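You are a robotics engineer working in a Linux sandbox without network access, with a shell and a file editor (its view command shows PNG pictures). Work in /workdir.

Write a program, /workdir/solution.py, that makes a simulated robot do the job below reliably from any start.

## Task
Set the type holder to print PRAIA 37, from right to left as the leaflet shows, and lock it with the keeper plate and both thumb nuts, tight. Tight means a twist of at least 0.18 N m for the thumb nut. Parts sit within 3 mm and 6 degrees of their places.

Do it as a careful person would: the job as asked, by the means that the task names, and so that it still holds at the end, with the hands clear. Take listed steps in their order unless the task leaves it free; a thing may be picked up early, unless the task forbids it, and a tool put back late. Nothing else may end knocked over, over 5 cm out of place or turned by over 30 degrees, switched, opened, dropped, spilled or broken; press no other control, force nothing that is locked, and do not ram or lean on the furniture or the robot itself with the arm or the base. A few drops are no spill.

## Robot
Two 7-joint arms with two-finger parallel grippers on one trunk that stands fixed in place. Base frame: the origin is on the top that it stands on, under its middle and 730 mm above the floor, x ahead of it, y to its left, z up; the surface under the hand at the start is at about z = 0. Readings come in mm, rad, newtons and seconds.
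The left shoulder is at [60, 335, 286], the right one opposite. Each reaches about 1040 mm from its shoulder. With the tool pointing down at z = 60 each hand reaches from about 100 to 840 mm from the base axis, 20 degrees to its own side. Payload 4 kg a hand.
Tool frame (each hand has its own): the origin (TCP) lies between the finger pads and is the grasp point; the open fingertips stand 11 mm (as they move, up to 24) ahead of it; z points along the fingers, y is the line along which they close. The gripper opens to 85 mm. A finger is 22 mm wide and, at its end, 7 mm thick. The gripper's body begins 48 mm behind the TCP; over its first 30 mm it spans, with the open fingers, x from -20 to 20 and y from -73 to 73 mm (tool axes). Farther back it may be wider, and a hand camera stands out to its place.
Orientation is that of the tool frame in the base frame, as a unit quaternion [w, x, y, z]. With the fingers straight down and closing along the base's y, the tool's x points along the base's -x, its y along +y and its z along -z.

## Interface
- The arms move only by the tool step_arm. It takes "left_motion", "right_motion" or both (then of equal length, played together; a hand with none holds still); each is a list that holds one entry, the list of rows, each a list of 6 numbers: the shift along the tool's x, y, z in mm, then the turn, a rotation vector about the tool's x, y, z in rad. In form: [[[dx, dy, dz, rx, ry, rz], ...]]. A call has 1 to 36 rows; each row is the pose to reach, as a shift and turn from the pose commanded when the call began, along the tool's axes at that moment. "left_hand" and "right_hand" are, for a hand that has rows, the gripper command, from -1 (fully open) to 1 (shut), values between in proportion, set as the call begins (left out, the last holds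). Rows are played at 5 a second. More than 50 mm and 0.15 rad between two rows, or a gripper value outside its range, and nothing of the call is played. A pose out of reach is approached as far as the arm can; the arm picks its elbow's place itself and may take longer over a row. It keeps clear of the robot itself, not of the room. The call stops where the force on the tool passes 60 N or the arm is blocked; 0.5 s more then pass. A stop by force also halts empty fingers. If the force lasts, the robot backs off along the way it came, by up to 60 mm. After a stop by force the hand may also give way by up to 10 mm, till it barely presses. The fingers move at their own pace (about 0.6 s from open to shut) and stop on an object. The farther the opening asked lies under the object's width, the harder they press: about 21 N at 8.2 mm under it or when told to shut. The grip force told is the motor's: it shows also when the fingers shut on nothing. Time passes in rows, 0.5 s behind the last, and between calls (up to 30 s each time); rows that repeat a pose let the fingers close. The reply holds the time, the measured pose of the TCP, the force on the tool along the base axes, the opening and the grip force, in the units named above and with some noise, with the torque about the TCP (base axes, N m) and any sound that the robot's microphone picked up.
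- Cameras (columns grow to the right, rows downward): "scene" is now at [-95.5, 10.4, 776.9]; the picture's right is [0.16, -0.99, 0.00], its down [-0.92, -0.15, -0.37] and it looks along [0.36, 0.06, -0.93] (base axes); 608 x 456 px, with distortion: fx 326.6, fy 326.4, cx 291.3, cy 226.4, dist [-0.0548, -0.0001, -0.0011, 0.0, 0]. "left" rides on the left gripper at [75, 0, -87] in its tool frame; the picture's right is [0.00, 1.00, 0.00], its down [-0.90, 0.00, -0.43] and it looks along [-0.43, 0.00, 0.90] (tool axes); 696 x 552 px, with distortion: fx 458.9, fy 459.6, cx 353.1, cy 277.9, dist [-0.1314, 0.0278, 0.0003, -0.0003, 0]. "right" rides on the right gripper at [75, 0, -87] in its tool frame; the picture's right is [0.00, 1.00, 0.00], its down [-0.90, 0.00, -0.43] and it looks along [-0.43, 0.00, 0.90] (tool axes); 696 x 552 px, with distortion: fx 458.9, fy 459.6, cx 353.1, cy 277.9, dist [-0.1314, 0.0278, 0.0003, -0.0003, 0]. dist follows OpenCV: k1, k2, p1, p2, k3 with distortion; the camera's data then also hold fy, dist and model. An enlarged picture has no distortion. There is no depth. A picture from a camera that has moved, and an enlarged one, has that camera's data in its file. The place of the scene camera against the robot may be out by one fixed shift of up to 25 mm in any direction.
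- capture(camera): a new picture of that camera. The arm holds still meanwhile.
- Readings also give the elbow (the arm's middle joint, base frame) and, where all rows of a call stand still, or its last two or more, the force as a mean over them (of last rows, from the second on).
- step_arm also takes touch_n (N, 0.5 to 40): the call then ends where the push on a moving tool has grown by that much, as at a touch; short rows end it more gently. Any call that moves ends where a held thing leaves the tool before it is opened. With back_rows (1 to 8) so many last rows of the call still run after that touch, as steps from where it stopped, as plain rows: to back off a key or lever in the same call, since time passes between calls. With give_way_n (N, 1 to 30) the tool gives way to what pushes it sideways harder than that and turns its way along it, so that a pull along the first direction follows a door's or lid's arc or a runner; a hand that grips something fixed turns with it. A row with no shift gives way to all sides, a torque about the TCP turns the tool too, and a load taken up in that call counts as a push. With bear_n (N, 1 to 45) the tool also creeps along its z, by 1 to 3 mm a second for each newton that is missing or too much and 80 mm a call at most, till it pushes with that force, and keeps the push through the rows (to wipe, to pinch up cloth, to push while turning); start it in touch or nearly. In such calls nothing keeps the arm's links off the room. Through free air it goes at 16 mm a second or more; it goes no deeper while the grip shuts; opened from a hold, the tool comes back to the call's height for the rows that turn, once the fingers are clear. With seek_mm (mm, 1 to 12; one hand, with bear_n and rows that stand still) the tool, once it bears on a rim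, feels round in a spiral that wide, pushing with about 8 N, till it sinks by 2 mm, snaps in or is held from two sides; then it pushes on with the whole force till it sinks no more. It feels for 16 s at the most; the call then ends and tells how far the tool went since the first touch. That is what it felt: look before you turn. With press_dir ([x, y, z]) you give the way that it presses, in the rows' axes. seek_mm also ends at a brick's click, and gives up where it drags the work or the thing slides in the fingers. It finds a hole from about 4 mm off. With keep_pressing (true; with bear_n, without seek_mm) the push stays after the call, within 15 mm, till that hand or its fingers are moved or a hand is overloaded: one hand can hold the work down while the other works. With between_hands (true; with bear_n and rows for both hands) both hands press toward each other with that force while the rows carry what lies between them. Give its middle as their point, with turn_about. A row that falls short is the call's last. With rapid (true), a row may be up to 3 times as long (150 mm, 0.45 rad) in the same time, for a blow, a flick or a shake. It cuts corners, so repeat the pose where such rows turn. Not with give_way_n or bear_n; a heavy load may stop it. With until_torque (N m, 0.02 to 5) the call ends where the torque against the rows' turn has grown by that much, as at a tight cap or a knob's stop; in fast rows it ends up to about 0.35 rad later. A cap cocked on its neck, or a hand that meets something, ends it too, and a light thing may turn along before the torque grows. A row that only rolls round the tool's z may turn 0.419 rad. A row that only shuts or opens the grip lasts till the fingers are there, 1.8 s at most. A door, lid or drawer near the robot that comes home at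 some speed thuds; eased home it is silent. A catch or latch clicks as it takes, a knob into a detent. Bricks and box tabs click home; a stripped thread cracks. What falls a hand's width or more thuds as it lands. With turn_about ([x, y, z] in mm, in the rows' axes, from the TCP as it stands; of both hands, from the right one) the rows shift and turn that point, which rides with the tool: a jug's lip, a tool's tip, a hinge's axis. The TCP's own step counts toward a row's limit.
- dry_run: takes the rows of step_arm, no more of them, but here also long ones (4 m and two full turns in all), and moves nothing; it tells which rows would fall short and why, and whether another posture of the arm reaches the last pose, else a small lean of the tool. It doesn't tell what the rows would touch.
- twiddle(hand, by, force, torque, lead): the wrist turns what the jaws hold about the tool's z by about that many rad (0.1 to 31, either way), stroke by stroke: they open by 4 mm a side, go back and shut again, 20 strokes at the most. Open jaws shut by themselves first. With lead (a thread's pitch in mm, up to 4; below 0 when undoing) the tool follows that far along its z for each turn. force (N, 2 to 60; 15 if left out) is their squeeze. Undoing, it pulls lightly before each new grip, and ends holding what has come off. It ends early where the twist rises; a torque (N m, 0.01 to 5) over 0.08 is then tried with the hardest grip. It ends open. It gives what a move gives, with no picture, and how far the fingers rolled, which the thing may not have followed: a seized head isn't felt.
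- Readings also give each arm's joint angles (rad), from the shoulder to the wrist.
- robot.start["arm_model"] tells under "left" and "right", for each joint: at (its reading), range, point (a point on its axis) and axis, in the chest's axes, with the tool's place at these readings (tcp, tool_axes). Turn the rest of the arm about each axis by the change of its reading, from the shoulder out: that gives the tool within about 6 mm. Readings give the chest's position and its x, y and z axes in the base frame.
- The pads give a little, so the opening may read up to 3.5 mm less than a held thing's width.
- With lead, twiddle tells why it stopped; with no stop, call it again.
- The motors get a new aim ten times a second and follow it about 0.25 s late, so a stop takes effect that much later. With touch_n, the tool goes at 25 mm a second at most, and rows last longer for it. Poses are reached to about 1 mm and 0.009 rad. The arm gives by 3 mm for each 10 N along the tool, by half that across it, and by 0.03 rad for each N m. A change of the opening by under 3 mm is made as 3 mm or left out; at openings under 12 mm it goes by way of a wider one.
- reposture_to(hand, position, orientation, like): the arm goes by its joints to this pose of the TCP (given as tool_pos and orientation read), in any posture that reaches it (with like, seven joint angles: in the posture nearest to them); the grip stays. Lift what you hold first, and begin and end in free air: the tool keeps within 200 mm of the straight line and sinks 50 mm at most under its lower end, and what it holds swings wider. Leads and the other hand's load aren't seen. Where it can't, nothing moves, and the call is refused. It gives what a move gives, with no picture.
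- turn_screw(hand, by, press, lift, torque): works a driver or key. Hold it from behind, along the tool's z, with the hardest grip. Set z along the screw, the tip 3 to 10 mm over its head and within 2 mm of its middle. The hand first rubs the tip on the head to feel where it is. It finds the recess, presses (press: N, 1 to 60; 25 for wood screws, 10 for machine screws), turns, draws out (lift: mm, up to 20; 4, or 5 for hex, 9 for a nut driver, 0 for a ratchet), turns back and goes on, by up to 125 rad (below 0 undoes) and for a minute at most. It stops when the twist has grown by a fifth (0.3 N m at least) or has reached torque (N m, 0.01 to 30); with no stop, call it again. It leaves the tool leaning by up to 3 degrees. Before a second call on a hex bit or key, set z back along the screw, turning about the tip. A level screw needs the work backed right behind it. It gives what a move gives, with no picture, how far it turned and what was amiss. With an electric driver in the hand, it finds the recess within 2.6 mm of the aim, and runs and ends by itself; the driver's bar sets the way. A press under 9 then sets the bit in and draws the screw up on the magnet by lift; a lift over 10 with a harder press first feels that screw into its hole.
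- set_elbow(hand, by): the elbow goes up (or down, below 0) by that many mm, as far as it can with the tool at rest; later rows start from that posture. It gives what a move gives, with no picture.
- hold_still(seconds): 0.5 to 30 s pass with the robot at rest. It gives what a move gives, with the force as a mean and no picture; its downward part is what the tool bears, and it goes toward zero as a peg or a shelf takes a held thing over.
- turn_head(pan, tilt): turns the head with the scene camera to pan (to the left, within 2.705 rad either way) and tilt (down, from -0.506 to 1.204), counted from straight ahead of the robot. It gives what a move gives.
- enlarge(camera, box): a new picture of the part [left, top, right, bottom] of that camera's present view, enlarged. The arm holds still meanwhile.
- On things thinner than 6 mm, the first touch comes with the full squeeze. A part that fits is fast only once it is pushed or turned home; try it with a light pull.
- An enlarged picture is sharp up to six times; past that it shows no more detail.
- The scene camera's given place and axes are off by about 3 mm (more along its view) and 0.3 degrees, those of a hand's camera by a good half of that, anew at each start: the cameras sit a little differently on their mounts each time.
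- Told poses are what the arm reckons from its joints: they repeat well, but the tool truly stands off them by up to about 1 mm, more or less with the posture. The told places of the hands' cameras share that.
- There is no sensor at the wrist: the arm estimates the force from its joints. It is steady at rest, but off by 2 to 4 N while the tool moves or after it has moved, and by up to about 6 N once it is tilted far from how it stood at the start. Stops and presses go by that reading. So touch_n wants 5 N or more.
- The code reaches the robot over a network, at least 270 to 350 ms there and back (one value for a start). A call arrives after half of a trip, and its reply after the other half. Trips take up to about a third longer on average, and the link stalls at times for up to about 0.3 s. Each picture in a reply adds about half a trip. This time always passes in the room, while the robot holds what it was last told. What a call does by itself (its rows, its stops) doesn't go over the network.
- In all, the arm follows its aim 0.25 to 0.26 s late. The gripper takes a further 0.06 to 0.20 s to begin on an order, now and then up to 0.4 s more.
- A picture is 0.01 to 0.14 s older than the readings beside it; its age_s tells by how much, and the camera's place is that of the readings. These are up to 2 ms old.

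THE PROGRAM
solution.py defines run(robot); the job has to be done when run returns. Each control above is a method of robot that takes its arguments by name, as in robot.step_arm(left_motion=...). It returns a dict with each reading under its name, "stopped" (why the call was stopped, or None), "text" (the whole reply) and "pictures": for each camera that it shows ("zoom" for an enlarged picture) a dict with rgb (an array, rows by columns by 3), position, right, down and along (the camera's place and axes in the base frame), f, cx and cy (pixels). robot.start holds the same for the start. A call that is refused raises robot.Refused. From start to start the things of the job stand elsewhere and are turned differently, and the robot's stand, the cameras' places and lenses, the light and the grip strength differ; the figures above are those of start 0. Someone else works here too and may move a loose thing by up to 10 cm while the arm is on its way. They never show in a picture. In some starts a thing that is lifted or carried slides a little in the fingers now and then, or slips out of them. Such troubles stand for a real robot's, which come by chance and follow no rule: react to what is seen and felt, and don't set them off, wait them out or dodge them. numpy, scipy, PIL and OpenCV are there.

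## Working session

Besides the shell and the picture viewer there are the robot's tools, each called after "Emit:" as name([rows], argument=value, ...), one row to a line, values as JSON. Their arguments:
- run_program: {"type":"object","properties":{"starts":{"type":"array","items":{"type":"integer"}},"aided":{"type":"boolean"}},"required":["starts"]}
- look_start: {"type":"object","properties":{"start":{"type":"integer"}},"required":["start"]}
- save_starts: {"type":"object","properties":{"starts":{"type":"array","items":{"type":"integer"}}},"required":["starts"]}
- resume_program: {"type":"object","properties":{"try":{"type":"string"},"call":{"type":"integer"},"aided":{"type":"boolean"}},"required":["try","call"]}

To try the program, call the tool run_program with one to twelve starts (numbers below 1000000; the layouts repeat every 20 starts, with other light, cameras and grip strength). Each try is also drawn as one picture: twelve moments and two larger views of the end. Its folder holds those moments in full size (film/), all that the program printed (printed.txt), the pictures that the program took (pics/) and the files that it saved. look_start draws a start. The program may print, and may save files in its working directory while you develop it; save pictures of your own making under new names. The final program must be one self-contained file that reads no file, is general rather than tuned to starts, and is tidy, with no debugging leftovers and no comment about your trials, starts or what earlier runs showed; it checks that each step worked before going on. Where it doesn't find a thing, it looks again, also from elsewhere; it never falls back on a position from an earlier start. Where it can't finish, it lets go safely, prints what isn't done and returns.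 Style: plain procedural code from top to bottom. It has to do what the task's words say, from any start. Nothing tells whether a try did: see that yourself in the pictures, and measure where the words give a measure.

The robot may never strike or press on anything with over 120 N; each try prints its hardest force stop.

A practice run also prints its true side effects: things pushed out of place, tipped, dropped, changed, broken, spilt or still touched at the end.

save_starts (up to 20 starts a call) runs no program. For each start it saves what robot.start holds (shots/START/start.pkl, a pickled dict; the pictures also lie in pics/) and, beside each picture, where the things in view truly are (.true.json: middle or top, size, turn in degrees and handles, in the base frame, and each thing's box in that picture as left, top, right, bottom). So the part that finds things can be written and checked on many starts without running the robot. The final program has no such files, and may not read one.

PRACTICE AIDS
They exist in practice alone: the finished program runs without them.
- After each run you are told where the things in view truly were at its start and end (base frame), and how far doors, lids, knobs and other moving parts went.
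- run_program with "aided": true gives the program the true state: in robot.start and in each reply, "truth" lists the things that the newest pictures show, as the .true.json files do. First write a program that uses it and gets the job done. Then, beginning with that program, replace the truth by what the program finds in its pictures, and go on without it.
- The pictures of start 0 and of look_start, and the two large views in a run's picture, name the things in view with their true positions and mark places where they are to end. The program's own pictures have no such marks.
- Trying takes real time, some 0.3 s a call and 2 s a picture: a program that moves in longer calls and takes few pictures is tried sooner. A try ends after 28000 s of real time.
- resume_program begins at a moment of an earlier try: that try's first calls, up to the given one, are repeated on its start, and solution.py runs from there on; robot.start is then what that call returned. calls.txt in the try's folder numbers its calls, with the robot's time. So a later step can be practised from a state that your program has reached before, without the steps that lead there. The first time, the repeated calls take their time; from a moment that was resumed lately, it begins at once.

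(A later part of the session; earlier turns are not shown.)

View /workdir/dev/m0.png

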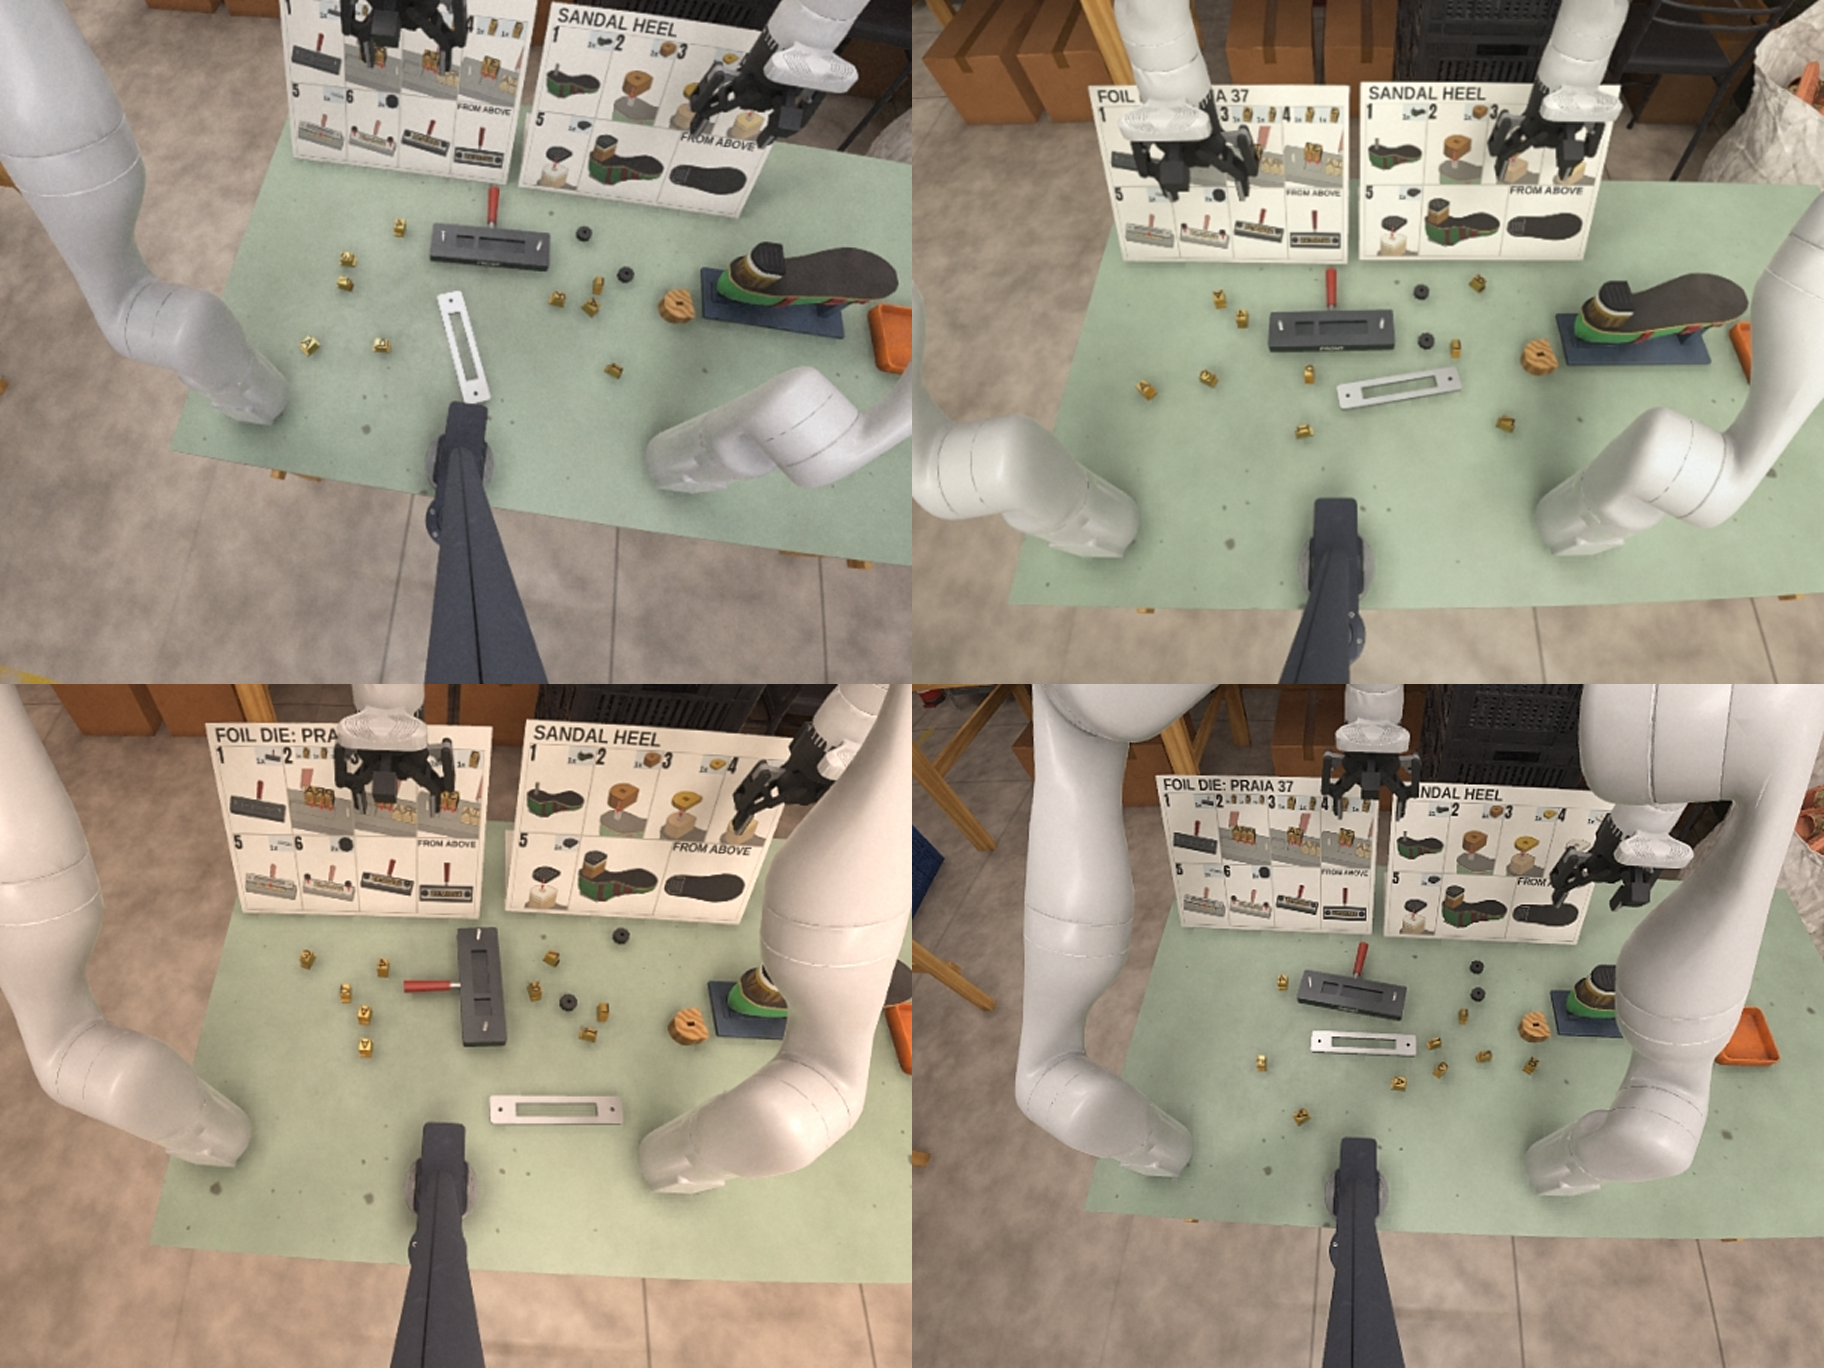

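```bash
cd /workdir; cat > dev/base.py <<'E'
import numpy as np, cv2, json, pickle
from scipy.spatial.transform import Rotation as Rot
S={}
def note(r):
    for k,v in r.items():
        if k not in('pictures',): S[k]=v
    return r
def pose(h):
    q=S[h+'_orientation']
    return np.array(S[h+'_tool_pos'],float),Rot.from_quat([q[1],q[2],q[3],q[0]]).as_matrix()
def down(yaw,tilt=0):
    return Rot.from_euler('z',yaw).as_matrix()@np.diag([-1.,1,-1])@Rot.from_euler('y',tilt).as_matrix()
C={}
def move(robot,h,p,R,grip=None,step=45,**kw):
    if h not in C: C[h]=pose(h)
    while True:
        p0,R0=C[h]
        d=R0.T@(np.array(p,float)-p0); w=Rot.from_matrix(R0.T@R).as_rotvec()
        n=max(1,int(np.ceil(max(np.linalg.norm(d)/step,np.linalg.norm(w)/0.14))))
        m=min(n,35)
        rows=[list(np.r_[d,w]*(i+1)/n) for i in range(m)]
        rows.append(rows[-1])
        a={h+'_motion':[[[float(x) for x in r] for r in rows]]}
        if grip is not None: a[h+'_hand']=grip
        r=note(robot.step_arm(**a,**kw))
        if r['stopped']:
            print('STOP',r['stopped']); C[h]=pose(h); return r
        C[h]=(p0+R0@d*m/n,R0@Rot.from_rotvec(w*m/n).as_matrix())
        if m==n: return r
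def proj(pic,P):
    d=np.atleast_2d(P)-pic['position']
    x=d@pic['right']/(d@pic['along']);y=d@pic['down']/(d@pic['along'])
    k=pic.get('dist')
    if k is not None:
        r2=x*x+y*y;g=1+k[0]*r2+k[1]*r2*r2+k[4]*r2**3
        x,y=x*g+2*k[2]*x*y+k[3]*(r2+2*x*x),y*g+k[2]*(r2+2*y*y)+2*k[3]*x*y
    return np.c_[pic['f']*x+pic['cx'],pic.get('fy',pic['f'])*y+pic['cy']]
E
cat dev/base.py > solution.py; cat >> solution.py <<'E'
def run(robot):
    note(robot.start)
    print([m for m in dir(robot) if not m.startswith('_')])
    T={t['name']:t for t in robot.start['truth']}
    r=move(robot,'left',[350,450,300],down(0))
    print(r['text']); print(r.keys(), r['pictures'].keys())
    r=note(robot.turn_head(pan=0.27,tilt=0.8))
    print(r['text']);print(r['pictures'].keys())
    pic=robot.capture(camera='scene')['pictures']['scene']
    uv=proj(pic,np.array([[530,410,0],[530,-15,0],[720,410,265],[720,-15,265]]))
    l,t=uv.min(0)-5;rr,b=uv.max(0)+5
    r=robot.enlarge(camera='scene',box=[int(l),int(t),int(rr),int(b)])
    print(r['text']);print({k:(v if k!='rgb' else v.shape) for k,v in r['pictures']['zoom'].items()})
    move(robot,'left',[440,195,260],down(0,0.0)@Rot.from_euler('y',-0.35).as_matrix())
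    pic=robot.capture(camera='left')['pictures']['left']
    move(robot,'left',[480,195,200],down(0,0.0)@Rot.from_euler('y',-0.6).as_matrix())
    pic=robot.capture(camera='left')['pictures']['left']
    move(robot,'left',[520,195,280],down(0,0.0)@Rot.from_euler('y',-0.6).as_matrix())
    pic=robot.capture(camera='left')['pictures']['left']
    r=move(robot,'left',[430,0,150],down(0))
    print(r['text'])
    r=robot.capture(camera='left');print(r['text'])
    r=robot.enlarge(camera='left',box=[150,0,550,300])
    print(r['text']);print({k:(v if k!='rgb' else v.shape) for k,v in r['pictures']['zoom'].items()})
    for nm in['figure three slug','letter p slug','keeper plate']:
        c=np.array(T[nm]['centre'])
        r=move(robot,'left',[c[0]+20,c[1],100],down(0))
        print(r['text'])
        pic=robot.capture(camera='left')['pictures']['left']
        u,v=proj(pic,c)[0]
        r=robot.enlarge(camera='left',box=[int(u-70),int(v-56),int(u+70),int(v+56)])
    print(r['truth'])
    for nm in['thumb nut','letter r slug','letter i slug']:
        c=np.array(T[nm]['centre'])
        r=move(robot,'left',[350,300,200],down(0))
        r=move(robot,'right',[c[0]-20,c[1],200],down(0))
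        r=move(robot,'right',[c[0]-20,c[1],100],down(0))
        pic=robot.capture(camera='right')['pictures']['right']
        u,v=proj(pic,c)[0]
        r=robot.enlarge(camera='right',box=[int(u-70),int(v-56),int(u+70),int(v+56)])
E
```

```text
(no output)
```

Emit:
run_program(starts=[0], aided=true)

```text
start 0: the program ran to its end; ended at 46 s after 37 calls; force stops 0; side effects: none; picture: runs/003_start0/film.png
truly, at the start (base frame, mm): type holder middle [431.0, 2.0, 23.0], turned -87.0 degrees; letter p slug middle [170.0, 152.0, 12.0], turned -177.0 degrees; letter r slug middle [301.0, -128.0, 12.0], turned 174.0 degrees; letter a slug middle [296.0, -185.0, 12.0], turned 140.0 degrees; letter i slug middle [188.0, -228.0, 12.0], turned 156.0 degrees; letter a slug middle [152.0, 269.0, 12.0], turned -125.0 degrees; figure three slug middle [320.0, 243.0, 12.0], turned 1.0 degrees; figure seven slug middle [272.0, 237.0, 12.0], turned 172.0 degrees; keeper plate middle [194.0, 21.0, 4.0], turned -158.0 degrees; thumb nut middle [442.0, -166.0, 8.0], turned 79.0 degrees; thumb nut middle [369.0, -243.0, 8.0], turned -50.0 degrees; heel tip middle [360.0, -418.0, 135.0], turned -90.0 degrees; heel lift middle [360.0, -418.0, 126.0], turned -90.0 degrees; heel trim middle [360.0, -418.0, 118.0], turned -90.0 degrees; cracked heel block middle [360.0, -418.0, 101.0], turned -90.0 degrees; heel leaflet middle [629.0, -248.0, 133.0], turned -90.0 degrees
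truly, at the end (base frame, mm): type holder middle [431.0, 2.0, 23.0], turned -87.0 degrees; letter p slug middle [170.0, 152.0, 12.0], turned -177.0 degrees; letter r slug middle [301.0, -128.0, 12.0], turned 174.0 degrees; letter a slug middle [296.0, -185.0, 12.0], turned 140.0 degrees; letter i slug middle [188.0, -228.0, 12.0], turned 156.0 degrees; letter a slug middle [152.0, 269.0, 12.0], turned -125.0 degrees; figure three slug middle [320.0, 243.0, 12.0], turned 1.0 degrees; figure seven slug middle [272.0, 237.0, 12.0], turned 172.0 degrees; keeper plate middle [194.0, 21.0, 4.0], turned -158.0 degrees; thumb nut middle [442.0, -166.0, 8.0], turned 79.0 degrees; thumb nut middle [369.0, -243.0, 8.0], turned -50.0 degrees; letter l slug middle [340.0, -195.0, 12.0], turned -90.0 degrees; new heel block middle [319.0, -328.0, 13.0], turned -78.0 degrees; figure four slug middle [400.0, 165.0, 12.0], turned -90.0 degrees; foil die leaflet middle [629.0, 195.0, 133.0], turned -90.0 degrees; lasted sandal middle [360.0, -508.0, 74.0], turned -90.0 degrees
 -1.52, 1.674, 0.728, 1.461, 2.313]
right_elbow: [247.0, -529.1, 605.8]
left joints allow a turn about the tool's z of: [2.269, -5.934]
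chest position: [-0.0, -0.1, 285.5]
chest axes: [[1.0, 0.0, 0.0], [0.0, 1.0, 0.0], [0.0, 0.0, 1.0]]
head pan, tilt: [0.271, 0.798]
[{'name': 'type holder', 'centre': [431.0, 2.0, 23.0], 'size': [210.0, 159.0, 46.0], 'yaw': -87.0, 'tilt': 0, 'foot_top_z': [0.0, 46.0]}, {'name': 'letter p slug', 'centre': [170.0, 152.0, 12.0], 'size': [15.0, 26.0, 24.0], 'yaw': -177.0, 'tilt': 0, 'foot_top_z': [0.0, 25.0]}, {'name': 'letter r slug', 'centre': [301.0, -128.0, 12.0], 'size': [16.0, 26.0, 24.0], 'yaw': 174.0, 'tilt': 0, 'foot_top_z': [0.0, 25.0]}, {'name': 'letter a slug', 'centre': [296.0, -185.0, 12.0], 'size': [18.0, 26.0, 24.0], 'yaw': 140.0, 'tilt': 0, 'foot_top_z': [0.0, 25.0]}, {'name': 'letter i slug', 'centre': [188.0, -228.0, 12.0], 'size': [12.0, 26.0, 24.0], 'yaw': 156.0, 'tilt': 0, 'foot_top_z': [0.0, 25.0]}, {'name': 'letter a slug', 'centre': [152.0, 269.0, 12.0], 'size': [18.0, 26.0, 24.0], 'yaw': -125.0, 'tilt': 0, 'foot_top_z': [0.0, 25.0]}, {'name': 'figure three slug', 'centre': [320.0, 243.0, 12.0], 'size': [16.0, 26.0, 24.0], 'yaw': 1.0, 'tilt': 0, 'foot_top_z': [0.0, 25.0]}, {'name': 'figure seven slug', 'centre': [272.0, 237.0, 12.0], 'size': [14.0, 26.0, 24.0], 'yaw': 172.0, 'tilt': 0, 'foot_top_z': [0.0, 25.0]}, {'name': 'keeper plate', 'centre': [194.0, 21.0, 4.0], 'size': [198.0, 42.0, 8.0], 'yaw': -158.0, 'tilt': 0, 'foot_top_z': [0.0, 8.0]}, {'name': 'thumb nut', 'centre': [442.0, -166.0, 8.0], 'size': [28.0, 27.0, 16.0], 'yaw': 79.0, 'tilt': 0, 'foot_top_z': [0.0, 16.0]}, {'name': 'thumb nut', 'centre': [369.0, -243.0, 8.0], 'size': [28.0, 27.0, 16.0], 'yaw': -50.0, 'tilt': 0, 'foot_top_z': [0.0, 16.0]}, {'name': 'heel tip', 'centre': [360.0, -418.0, 135.0], 'size': [48.0, 52.0, 9.0], 'yaw': -90.0, 'tilt': 0, 'foot_top_z': [130.0, 140.0]}, {'name':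 'heel lift', 'centre': [360.0, -418.0, 126.0], 'size': [48.0, 52.0, 8.0], 'yaw': -90.0, 'tilt': 0, 'foot_top_z': [122.0, 130.0]}, {'name': 'heel trim', 'centre': [360.0, -418.0, 118.0], 'size': [48.0, 52.0, 8.0], 'yaw': -90.0, 'tilt': 0, 'foot_top_z': [114.0, 122.0]}, {'name': 'cracked heel block', 'centre': [360.0, -418.0, 101.0], 'size': [48.0, 52.0, 26.0], 'yaw': -90.0, 'tilt': 0, 'foot_top_z': [88.0, 114.0]}, {'name': 'figure four slug', 'centre': [400.0, 165.0, 12.0], 'size': [17.0, 26.0, 24.0], 'yaw': -90.0, 'tilt': 0, 'foot_top_z': [0.0, 25.0]}]
```

```bash
cd /workdir; ls runs/003_start0 runs/003_start0/pics; cut -c1-400 runs/003_start0/printed.txt | grep -v '^right_\|^chest' | head -70; head -12 runs/003_start0/calls.txt | cut -c1-300
```

```text
runs/003_start0:
calls.txt
film
film.png
pics
printed.txt
solution.py

runs/003_start0/pics:
000_left.json
000_left.png
000_right.json
000_right.png
000_scene.json
000_scene.png
004_scene.json
004_scene.png
005_zoom.json
005_zoom.png
007_left.json
007_left.png
010_left.json
010_left.png
012_left.json
012_left.png
015_left.json
015_left.png
016_zoom.json
016_zoom.png
018_left.json
018_left.png
019_zoom.json
019_zoom.png
022_left.json
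022_left.png
023_zoom.json
023_zoom.png
025_left.json
025_left.png
026_zoom.json
026_zoom.png
031_right.json
031_right.png
032_zoom.json
032_zoom.png
037_right.json
037_right.png
038_zoom.json
038_zoom.png
043_right.json
043_right.png
044_zoom.json
044_zoom.png
['Refused', 'start']
clock: 3.7
left_tool_pos: [349.6, 450.2, 300.3]
left_orientation: [0.001, 0.0, 1.0, -0.001]
left_wrist_force: [-0.2, 1.7, -0.6]
left_moment: [-0.33, -0.16, -0.02]
left_opening: 85.3
left_gripper_force: 0.0
left_joint angles: [-1.592, 0.419, -1.616, 1.822, 0.426, 1.358, 3.019]
left_elbow: [44.0, 494.9, 673.0]
left joints allow a turn about the tool's z of: [0.873, -6.283]
head pan, tilt: [0.159, 1.196]
dict_keys(['stopped', 'text', 'clock', 'left_tool_pos', 'left_orientation', 'left_wrist_force', 'left_moment', 'left_opening', 'left_gripper_force', 'left_joint angles', 'left_elbow', 'right_tool_pos', 'right_orientation', 'right_wrist_force', 'right_moment', 'right_opening', 'right_gripper_force', 'right_joint angles', 'right_elbow', "left joints allow a turn about the tool's z of", 'chest positi
clock: 5.3
left_tool_pos: [349.7, 450.2, 300.3]
left_orientation: [0.001, 0.0, 1.0, -0.001]
left_wrist_force: [-0.1, 1.8, -0.7]
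left_moment: [-0.35, -0.18, -0.05]
left_opening: 85.3
left_gripper_force: 0.1
left_joint angles: [-1.592, 0.417, -1.614, 1.822, 0.426, 1.358, 3.019]
left_elbow: [44.9, 494.0, 672.9]
head pan, tilt: [0.271, 0.798]
dict_keys([])
3.20 times; it has an f, cx and cy of its own
{'position': array([-65.4,  26.2, 809.9]), 'right': array([ 0.2673, -0.9636,  0.    ]), 'down': array([-0.6901, -0.1914, -0.698 ]), 'along': array([ 0.6726,  0.1866, -0.7161]), 'f': 1044.2, 'cx': 266.0, 'cy': 265.5, 'age_s': 0.017, 'rgb': (454, 608, 3)}
clock: 16.5
left_tool_pos: [429.1, 0.6, 149.4]
left_orientation: [0.001, -0.001, 1.0, 0.002]
left_wrist_force: [-0.1, 0.0, -1.0]
left_moment: [-0.12, -0.14, -0.02]
left_opening: 85.3
left_gripper_force: 0.1
left_joint angles: [0.187, 0.815, -0.977, 1.55, 0.717, 1.169, 1.827]
left_elbow: [359.1, 281.9, 578.0]
left joints allow a turn about the tool's z of: [1.571, -6.283]
head pan, tilt: [0.271, 0.798]
taken
1.61 times; it has an f, cx and cy of its own
{'position': array([354.3,   1.1, 235.3]), 'right': array([-2.2e-03,  1.0e+00,  5.0e-04]), 'down': array([0.9016, 0.0017, 0.4326]), 'along': array([ 0.4326,  0.0014, -0.9016]), 'f': 739.3, 'cx': 353.3, 'cy': 497.8, 'age_s': 0.036, 'rgb': (549, 696, 3)}
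clock: 19.9
left_tool_pos: [339.1, 243.8, 100.0]
left_orientation: [0.002, -0.002, 1.0, 0.001]
left_wrist_force: [1.2, 0.0, -1.0]
left_moment: [-0.07, -0.02, -0.14]
left_opening: 85.3
left_gripper_force: 0.0
left_joint angles: [-0.485, 0.595, -1.082, 2.272, 0.824, 0.744, 1.953]
left_elbow: [259.9, 444.9, 636.9]
left joints allow a turn about the tool's z of: [1.571, -6.283]
head pan, tilt: [0.271, 0.798]
clock: 22.9
left_tool_pos: [189.1, 152.9, 100.6]
left_orientation: [0.0, -0.001, 1.0, 0.002]
left_wrist_force: [0.2, 0.2, -1.2]
left_moment: [-0.17, 0.0, -0.01]
left_opening: 85.3
left_gripper_force: 0.2
left_joint angles: [0.093, 0.429, -1.079, 2.477, 0.733, 0.583, 1.363]
left_elbow: [230.0, 323.0, 671.0]
left joints allow a turn about the tool's z of: [2.793, -6.283]
head pan, tilt: [0.271, 0.798]
clock: 25.7
left_tool_pos: [213.2, 21.2, 100.0]
left_orientation: [-0.001, -0.001, 1.0, 0.001]
left_wrist_force: [0.3, -0.6, -1.2]
left_moment: [-0.09, 0.01, 0.0]
left_opening: 85.3
left_gripper_force: 0.1
left_joint angles: [0.436, 0.63, -0.955, 2.11, 0.747, 0.787, 1.271]
1 3.7 s step_arm
2 5.3 s turn_head
3 5.6 s capture
4 6.1 s enlarge
5 8.9 s step_arm
6 9.3 s capture
7 11.4 s step_arm
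8 11.8 s capture
9 13.7 s step_arm
10 14.1 s capture
11 16.5 s step_arm
12 16.8 s capture
```

```bash
cd /workdir; cat > dev/mont.py <<'E'
import sys,cv2,numpy as np
out=sys.argv[1];cols=int(sys.argv[2]);sc=float(sys.argv[3]);fs=sys.argv[4:]
ims=[cv2.imread(f) for f in fs]
ims=[cv2.resize(i,None,fx=sc,fy=sc,interpolation=cv2.INTER_AREA if sc<1 else cv2.INTER_CUBIC) for i in ims]
H=max(i.shape[0] for i in ims);W=max(i.shape[1] for i in ims)
rows=-(-len(ims)//cols)
M=np.zeros((rows*H,cols*W,3),np.uint8)
for k,i in enumerate(ims):
    y,x=k//cols*H,k%cols*W
    M[y:y+i.shape[0],x:x+i.shape[1]]=i
    cv2.putText(M,fs[k].split('/')[-1][:-4],(x+3,y+13),0,0.45,(0,0,255),1)
cv2.imwrite(out,M)
E
cd runs/003_start0/pics; python3 ../../../dev/mont.py /workdir/dev/a.png 2 1.3 005_zoom.png 007_left.png 010_left.png 012_left.png;  python3 ../../../dev/mont.py /workdir/dev/b.png 3 0.9 015_left.png 016_zoom.png 018_left.png 019_zoom.png 023_zoom.png 025_left.png 032_zoom.png 038_zoom.png 044_zoom.png
```

```text
(no output)
```

View /workdir/dev/a.png

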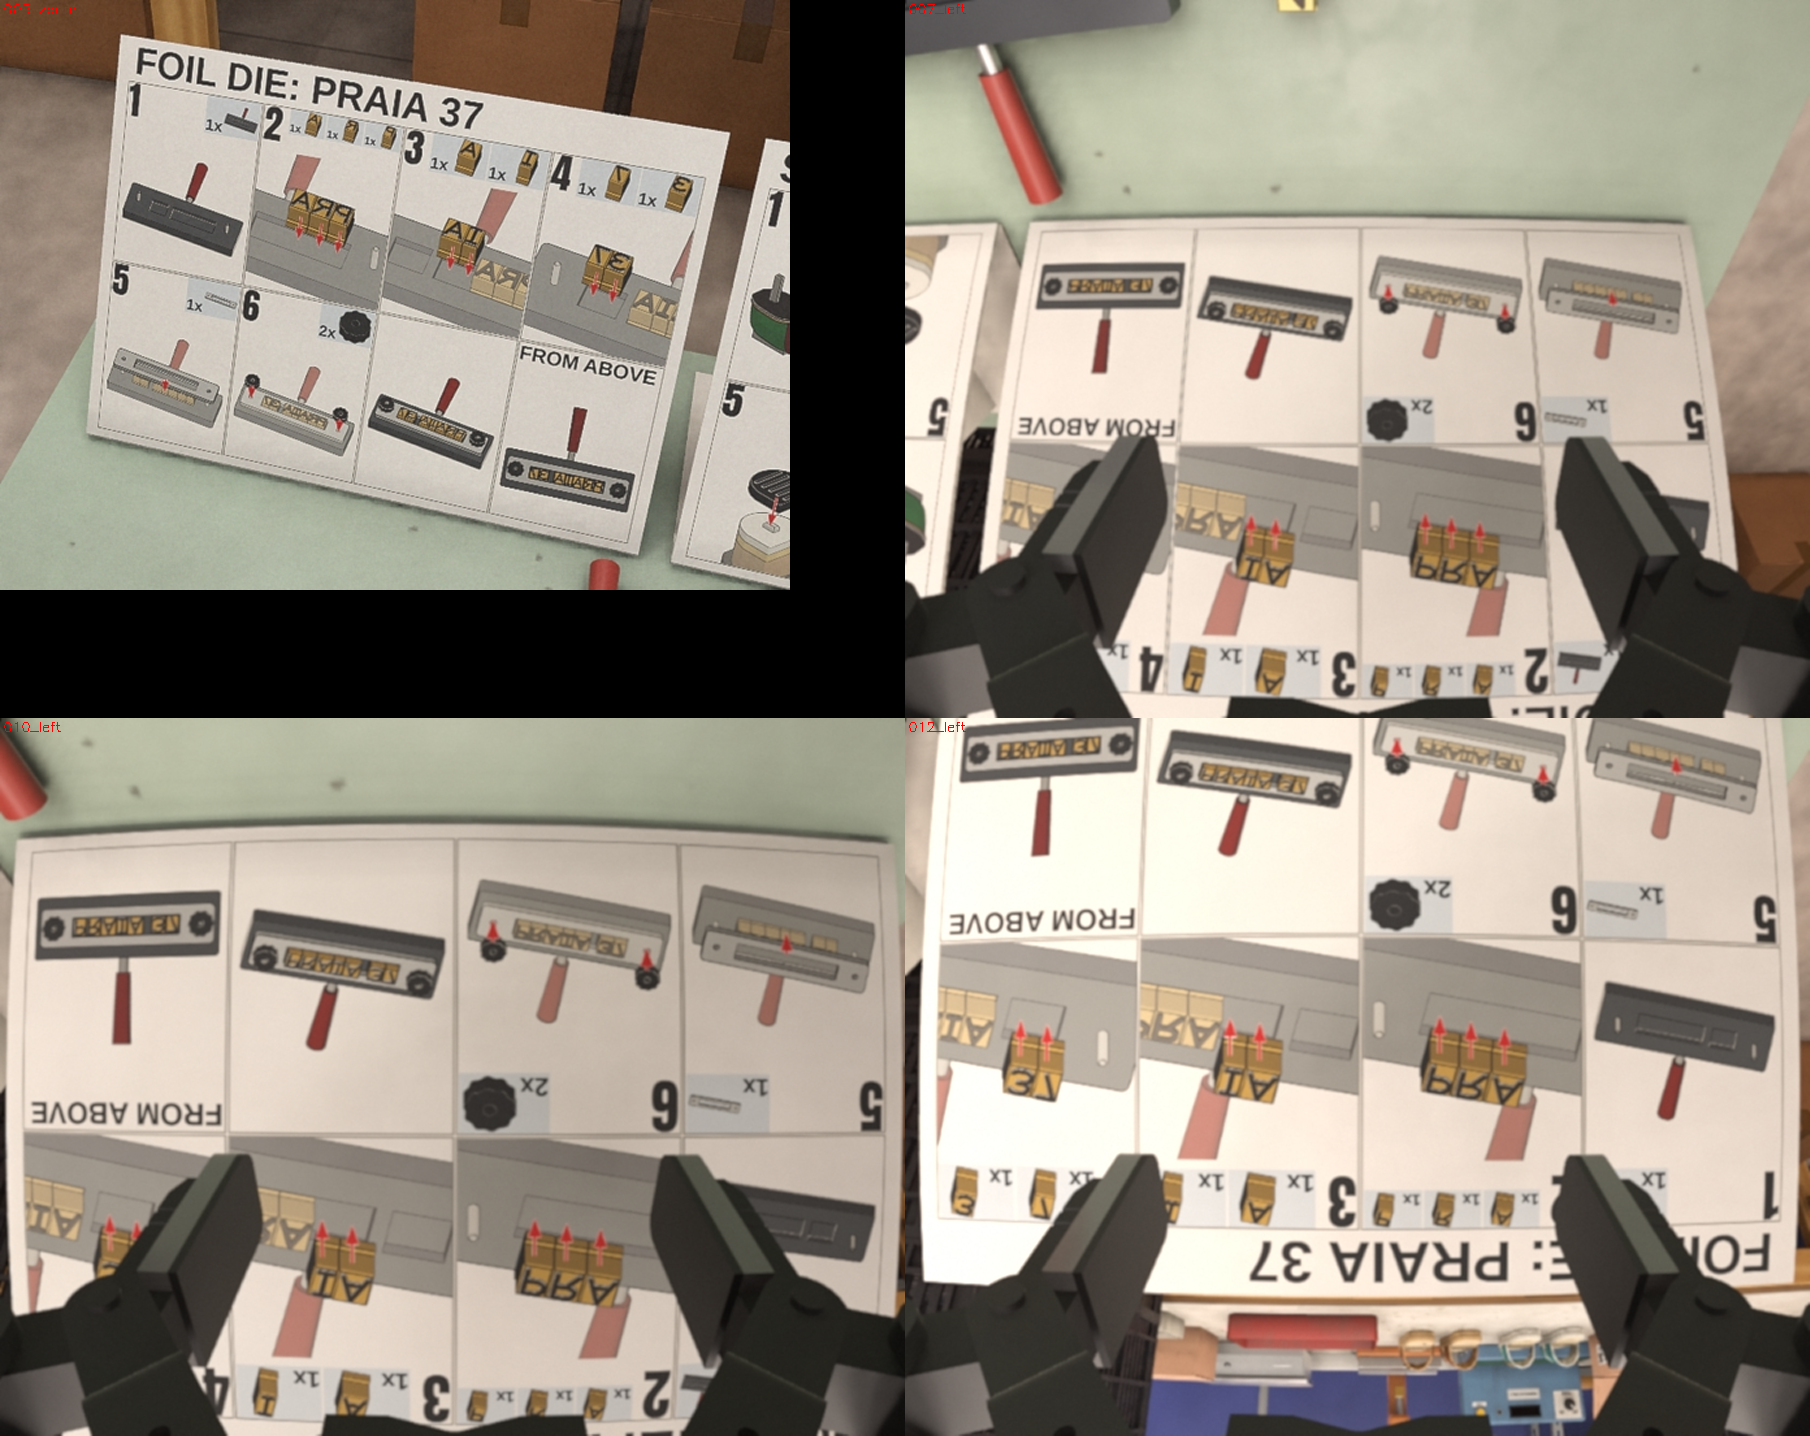

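View /workdir/dev/b.png

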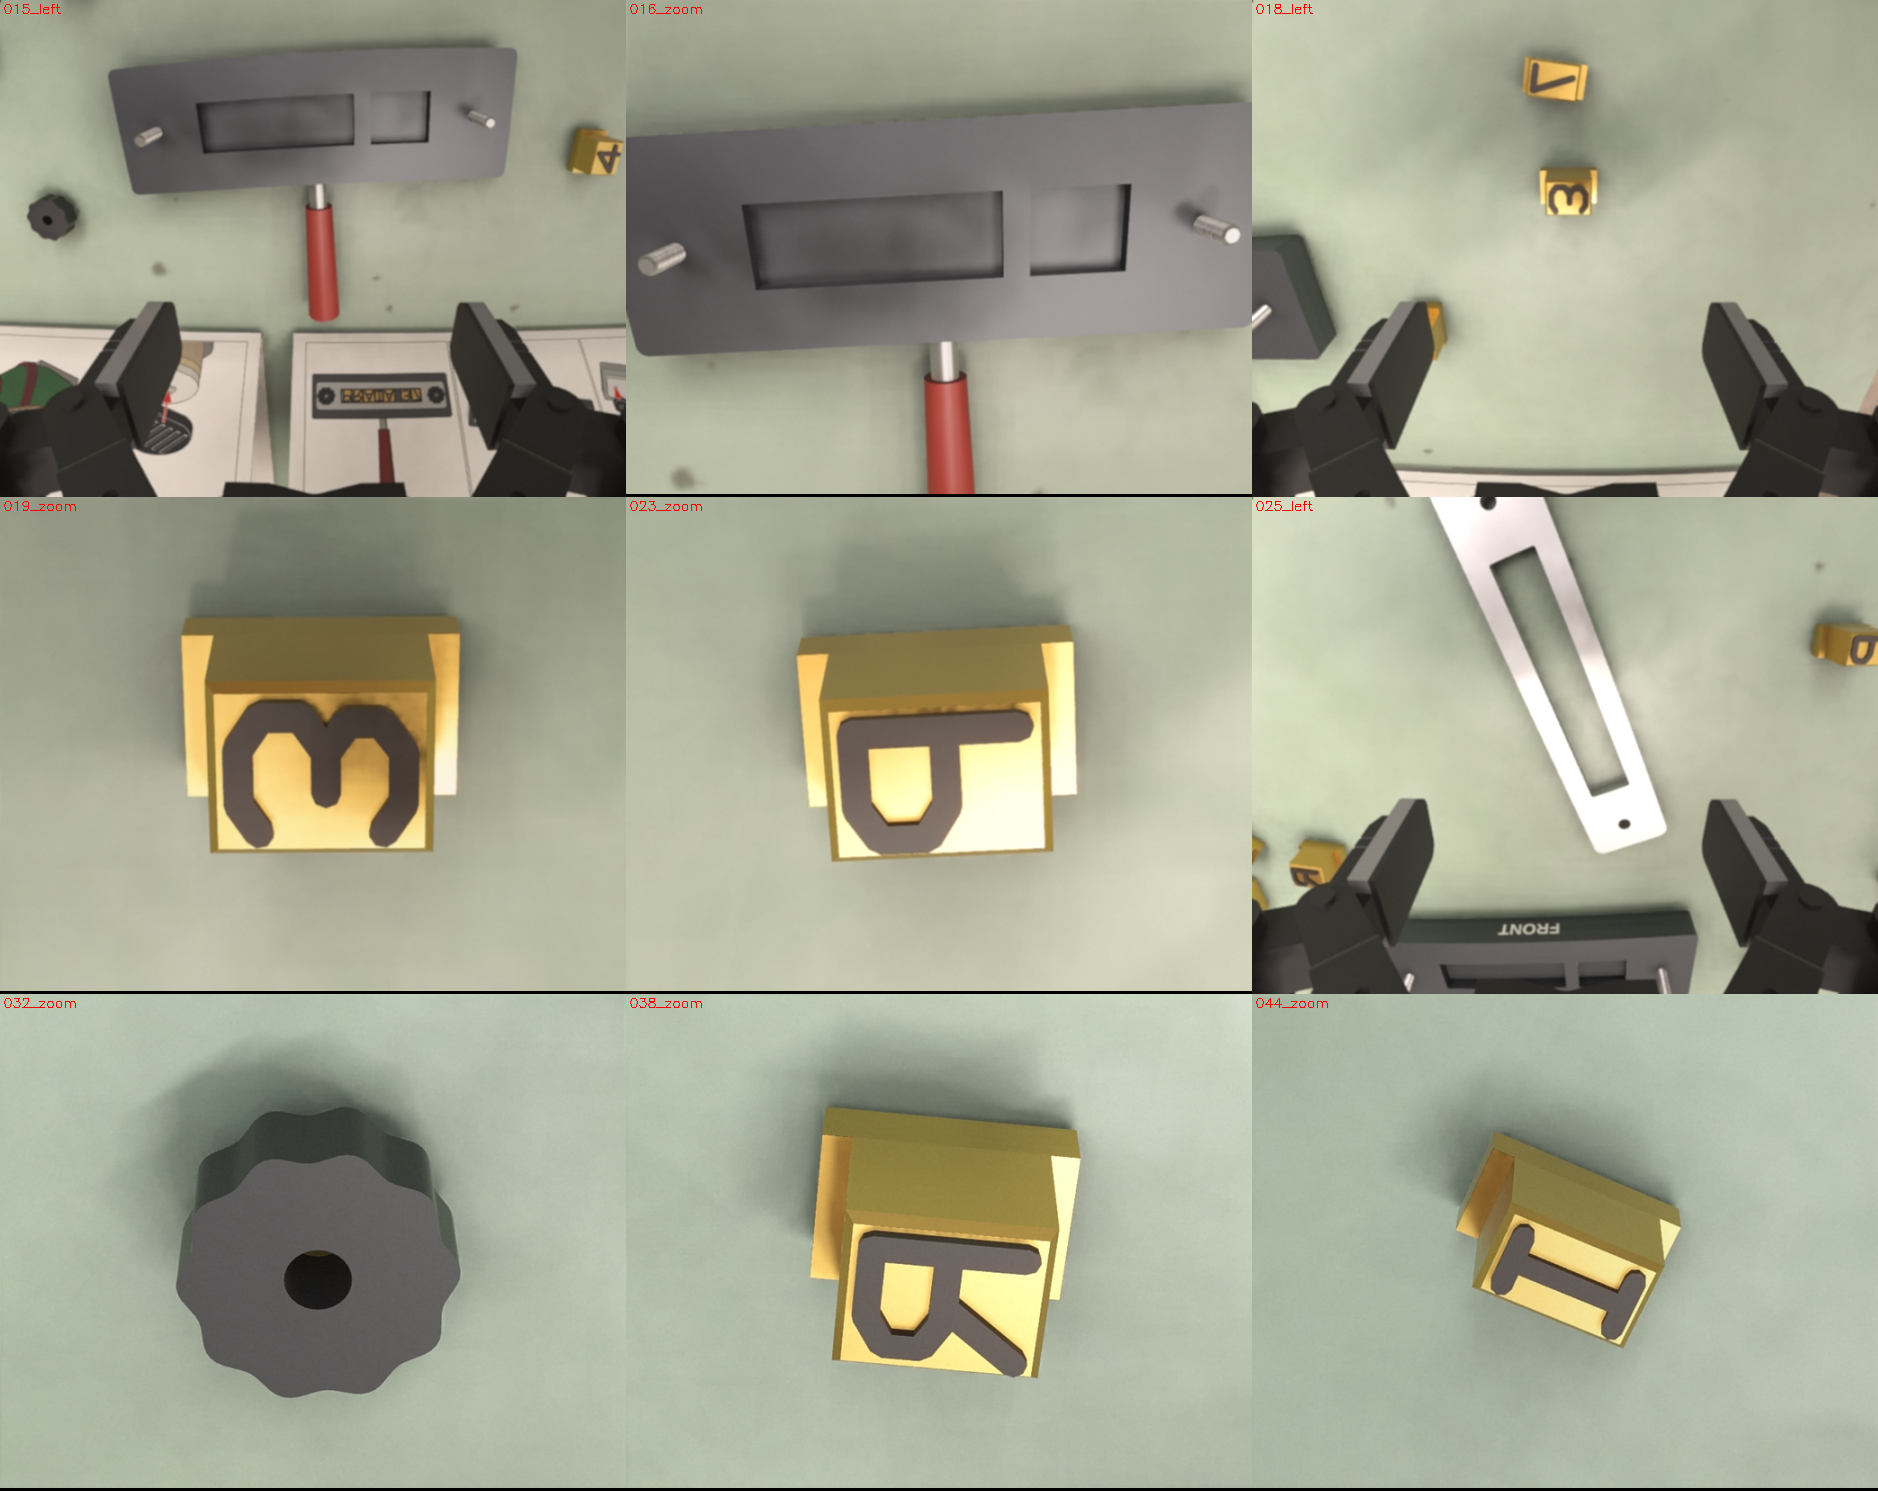

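```bash
cd /workdir; cat dev/base.py > solution.py; cat >> solution.py <<'E'
def zoom(robot,h,pic,c,half):
    u,v=proj(pic,np.array(c,float))[0]
    u=np.clip(u,half,696-half);v=np.clip(v,half*.793,552-half*.793)
    return robot.enlarge(camera=h,box=[int(u-half),int(v-half*.793),int(u+half),int(v+half*.793)])['pictures']['zoom']
def run(robot):
    note(robot.start)
    D=[]
    def view(h,tag,c,yaw,z,zooms,back=0,tilt=0):
        R=down(yaw,tilt)
        p=np.array([c[0],c[1],z])-down(yaw)[:,0]*back
        r=move(robot,h,p,R)
        robot.hold_still(seconds=0.5)
        r=note(robot.capture(camera=h));pic=r['pictures'][h]
        D.append((tag,h,pic,pose(h)))
        for cc,half in zooms:
            D.append((tag,h,zoom(robot,h,pic,cc,half),pose(h)))
    move(robot,'left',[350,450,300],down(0))
    H=np.array([386.5,-0.3,22]);ax=np.array([np.cos(np.radians(-87)),np.sin(np.radians(-87)),0])
    for yaw,z,back in[(0,130,20),(np.pi/2,110,10),(np.pi,130,20),(-np.pi/2+2*np.pi,110,10)]:
        view('right','holder',H,yaw,z,[(H+ax*85+[0,0,8],110),(H-ax*85+[0,0,8],110),(H+ax*25,110),(H-ax*35,110)],back)
        print(yaw,S['right_joint angles'],S["right joints allow a turn about the tool's z of"])
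    move(robot,'right',[380,-100,150],down(np.pi))
    for tag,c in[('R',(301,-128)),('A',(296,-185)),('L',(340,-195))]:
        for yaw in(np.pi,np.pi/2,0) if tag!='A' else (0,np.pi/2,np.pi):
            view('right',tag,c,yaw,70,[((c[0],c[1],14),70)],10)
    view('right','nut',(442,-166),0,70,[((442,-166,8),70)],30)
    view('right','nut',(442,-166),np.pi/2,70,[((442,-166,8),70)],30)
    view('right','nut',(442,-166),0,50,[((442,-166,8),70)],50,-0.45)
    move(robot,'right',[380,-100,150],down(0))
    K=np.array([194,21,8.]);ax=np.array([np.cos(np.radians(-158)),np.sin(np.radians(-158)),0])
    for yaw,z,back in[(np.radians(22),110,20),(np.radians(112),100,20),(np.radians(202),110,20)]:
        view('right','plate',K,yaw,z,[(K+ax*75,100),(K-ax*75,100)],back)
    move(robot,'right',[380,-100,200],down(np.pi/2))
    move(robot,'right',[400,-350,300],down(0))
    move(robot,'left',[350,250,150],down(0))
    for k,(tag,c) in enumerate([('3',(320,243)),('7',(272,237)),('4',(400,165)),('P',(170,152)),('I',(188,-228))]):
        for yaw in (0,np.pi/2,np.pi)[::1-2*(k%2)]:
            view('left',tag,c,yaw,70,[((c[0],c[1],14),70)],10)
            print(tag,yaw,S['left_tool_pos'],S['left_joint angles'])
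    move(robot,'left',[300,100,100],down(np.pi/2))
    for tgt in([386,20,80],[386,20,70],[386.3,20,70],[386.6,20,70],[386.3,20,70],[386,20,70],[386,21,70]):
        tgt=np.array(tgt,float);cmd=tgt.copy()
        for k in range(3):
            r=move(robot,'left',cmd,down(np.pi/2))
            e=tgt-pose('left')[0]
            print(tgt,np.round(cmd-tgt,2),np.round(-e,2),S['left_orientation'],S['left_wrist_force'])
            cmd=cmd+e
    for g in(-0.5,0,0.3,0.5,1):
        r=move(robot,'left',[300,100,100],down(np.pi/2),grip=g)
        r=move(robot,'left',[300,100,100],down(np.pi/2),grip=g)
        print(g,S['left_opening'],S['left_gripper_force'])
        D.append(('grip%.1f'%S['left_opening'],'left',robot.capture(camera='left')['pictures']['left'],pose('left')))
    p0,R0=C['left']
    for tgt in([152,269,20],[56,-68,20],[300,100,20]):
        r=robot.dry_run(left_motion=[[[float(x) for x in R0.T@(np.array(tgt)-p0)]+[0,0,0]]])
        print({k:v for k,v in r.items() if k!='truth'})
    pickle.dump(D,open('D.pkl','wb'))
E
```

```text
(no output)
```

Emit:
run_program(starts=[0], aided=true)

```text
start 0: the program ran to its end; ended at 259 s after 198 calls; force stops 0; side effects: none; picture: runs/004_start0/film.png
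truly, at the start (base frame, mm): type holder middle [431.0, 2.0, 23.0], turned -87.0 degrees; letter p slug middle [170.0, 152.0, 12.0], turned -177.0 degrees; letter r slug middle [301.0, -128.0, 12.0], turned 174.0 degrees; letter a slug middle [296.0, -185.0, 12.0], turned 140.0 degrees; letter i slug middle [188.0, -228.0, 12.0], turned 156.0 degrees; letter a slug middle [152.0, 269.0, 12.0], turned -125.0 degrees; figure three slug middle [320.0, 243.0, 12.0], turned 1.0 degrees; figure seven slug middle [272.0, 237.0, 12.0], turned 172.0 degrees; keeper plate middle [194.0, 21.0, 4.0], turned -158.0 degrees; thumb nut middle [442.0, -166.0, 8.0], turned 79.0 degrees; thumb nut middle [369.0, -243.0, 8.0], turned -50.0 degrees; heel tip middle [360.0, -418.0, 135.0], turned -90.0 degrees; heel lift middle [360.0, -418.0, 126.0], turned -90.0 degrees; heel trim middle [360.0, -418.0, 118.0], turned -90.0 degrees; cracked heel block middle [360.0, -418.0, 101.0], turned -90.0 degrees; heel leaflet middle [629.0, -248.0, 133.0], turned -90.0 degrees
truly, at the end (base frame, mm): type holder middle [431.0, 2.0, 23.0], turned -87.0 degrees; letter p slug middle [170.0, 152.0, 12.0], turned -177.0 degrees; letter r slug middle [301.0, -128.0, 12.0], turned 174.0 degrees; letter a slug middle [296.0, -185.0, 12.0], turned 140.0 degrees; letter i slug middle [188.0, -228.0, 12.0], turned 156.0 degrees; letter a slug middle [152.0, 269.0, 12.0], turned -125.0 degrees; figure three slug middle [320.0, 243.0, 12.0], turned 1.0 degrees; figure seven slug middle [272.0, 237.0, 12.0], turned 172.0 degrees; keeper plate middle [194.0, 21.0, 4.0], turned -158.0 degrees; thumb nut middle [442.0, -166.0, 8.0], turned 79.0 degrees; figure four slug middle [400.0, 165.0, 12.0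], turned -90.0 degrees; foil die leaflet middle [628.0, 307.0, 133.0], turned -92.0 degrees
0.301, 0.953, -0.001] [2.2, 1.0, -0.9]
[386.3  20.   70. ] [ 287.6 -813.5 -133. ] [-496.9  511.3   60.9] [0.023, -0.305, 0.952, -0.001] [0.9, 1.4, -0.5]
[386.3  20.   70. ] [  784.5 -1324.8  -193.9] [-501.2  478.1   58.1] [0.023, -0.306, 0.952, 0.001] [0.2, 0.9, -0.1]
[386.6  20.   70. ] [0. 0. 0.] [-381.8  749.1  104.2] [0.022, -0.31, 0.951, 0.003] [1.4, 0.9, -0.5]
[386.6  20.   70. ] [ 381.8 -749.1 -104.2] [-500.4  512.4   62.7] [0.02, -0.31, 0.951, 0.004] [0.3, 0.9, -0.1]
[386.6  20.   70. ] [  882.2 -1261.5  -166.9] [-504.2  479.8   58.6] [0.019, -0.31, 0.951, 0.005] [-0.1, 1.8, -0.7]
[386.3  20.   70. ] [0. 0. 0.] [-424.8  706.5   92. ] [0.015, -0.314, 0.949, 0.004] [1.5, 1.9, -0.3]
[386.3  20.   70. ] [ 424.8 -706.5  -92. ] [-504.7  506.1   60.4] [0.017, -0.314, 0.949, 0.005] [0.0, -0.1, -1.9]
[386.3  20.   70. ] [  929.5 -1212.6  -152.4] [-507.8  476.1   57. ] [0.016, -0.318, 0.948, 0.007] [0.7, 0.9, -0.7]
[386.  20.  70.] [0. 0. 0.] [-450.9  674.8   83.4] [0.015, -0.317, 0.948, 0.005] [0.8, 0.5, -1.0]
[386.  20.  70.] [ 450.9 -674.8  -83.4] [-508.4  503.1   59.5] [0.015, -0.322, 0.946, 0.008] [0.0, 2.6, -0.3]
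[386.  20.  70.] [  959.3 -1177.9  -142.9] [-510.   478.1   57.2] [0.01, -0.322, 0.947, 0.008] [0.9, 1.3, -0.3]
[386.  21.  70.] [0. 0. 0.] [-467.4  650.9   77.7] [0.01, -0.322, 0.947, 0.006] [-0.3, 0.7, -0.7]
[386.  21.  70.] [ 467.4 -650.9  -77.7] [-510.5  499.7   58.6] [0.011, -0.326, 0.945, 0.01] [0.6, 1.0, -0.7]
[386.  21.  70.] [  977.9 -1150.6  -136.3] [-512.3  479.1   56.9] [0.01, -0.326, 0.945, 0.009] [0.0, 0.9, -0.7]
-0.5 64.5 0.1
0 42.4 0.1
0.3 30.4 0.1
0.5 21.3 0.0
1 0.0 15.7
{'stopped': None, 'text': 'left hand would fall short: row 1 (row 1: joint 6, 7 at its end (1 is at the shoulder); short by 227.0 mm and 0.0 rad; another posture of the arm reaches the last pose)', 'left hand would fall short': 'row 1 (row 1: joint 6, 7 at its end (1 is at the shoulder); short by 227.0 mm and 0.0 rad; another posture of the arm reaches the last pose)', 'pictures': {}}
{'stopped': None, 'text': 'left hand would fall short: row 1 (row 1: joint 6, 7 at its end (1 is at the shoulder); short by 305.0 mm and 0.0 rad; another posture of the arm reaches the last pose)', 'left hand would fall short': 'row 1 (row 1: joint 6, 7 at its end (1 is at the shoulder); short by 305.0 mm and 0.0 rad; another posture of the arm reaches the last pose)', 'pictures': {}}
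{'stopped': None, 'text': 'every row is in reach', 'every row is in reach': '', 'pictures': {}}
```

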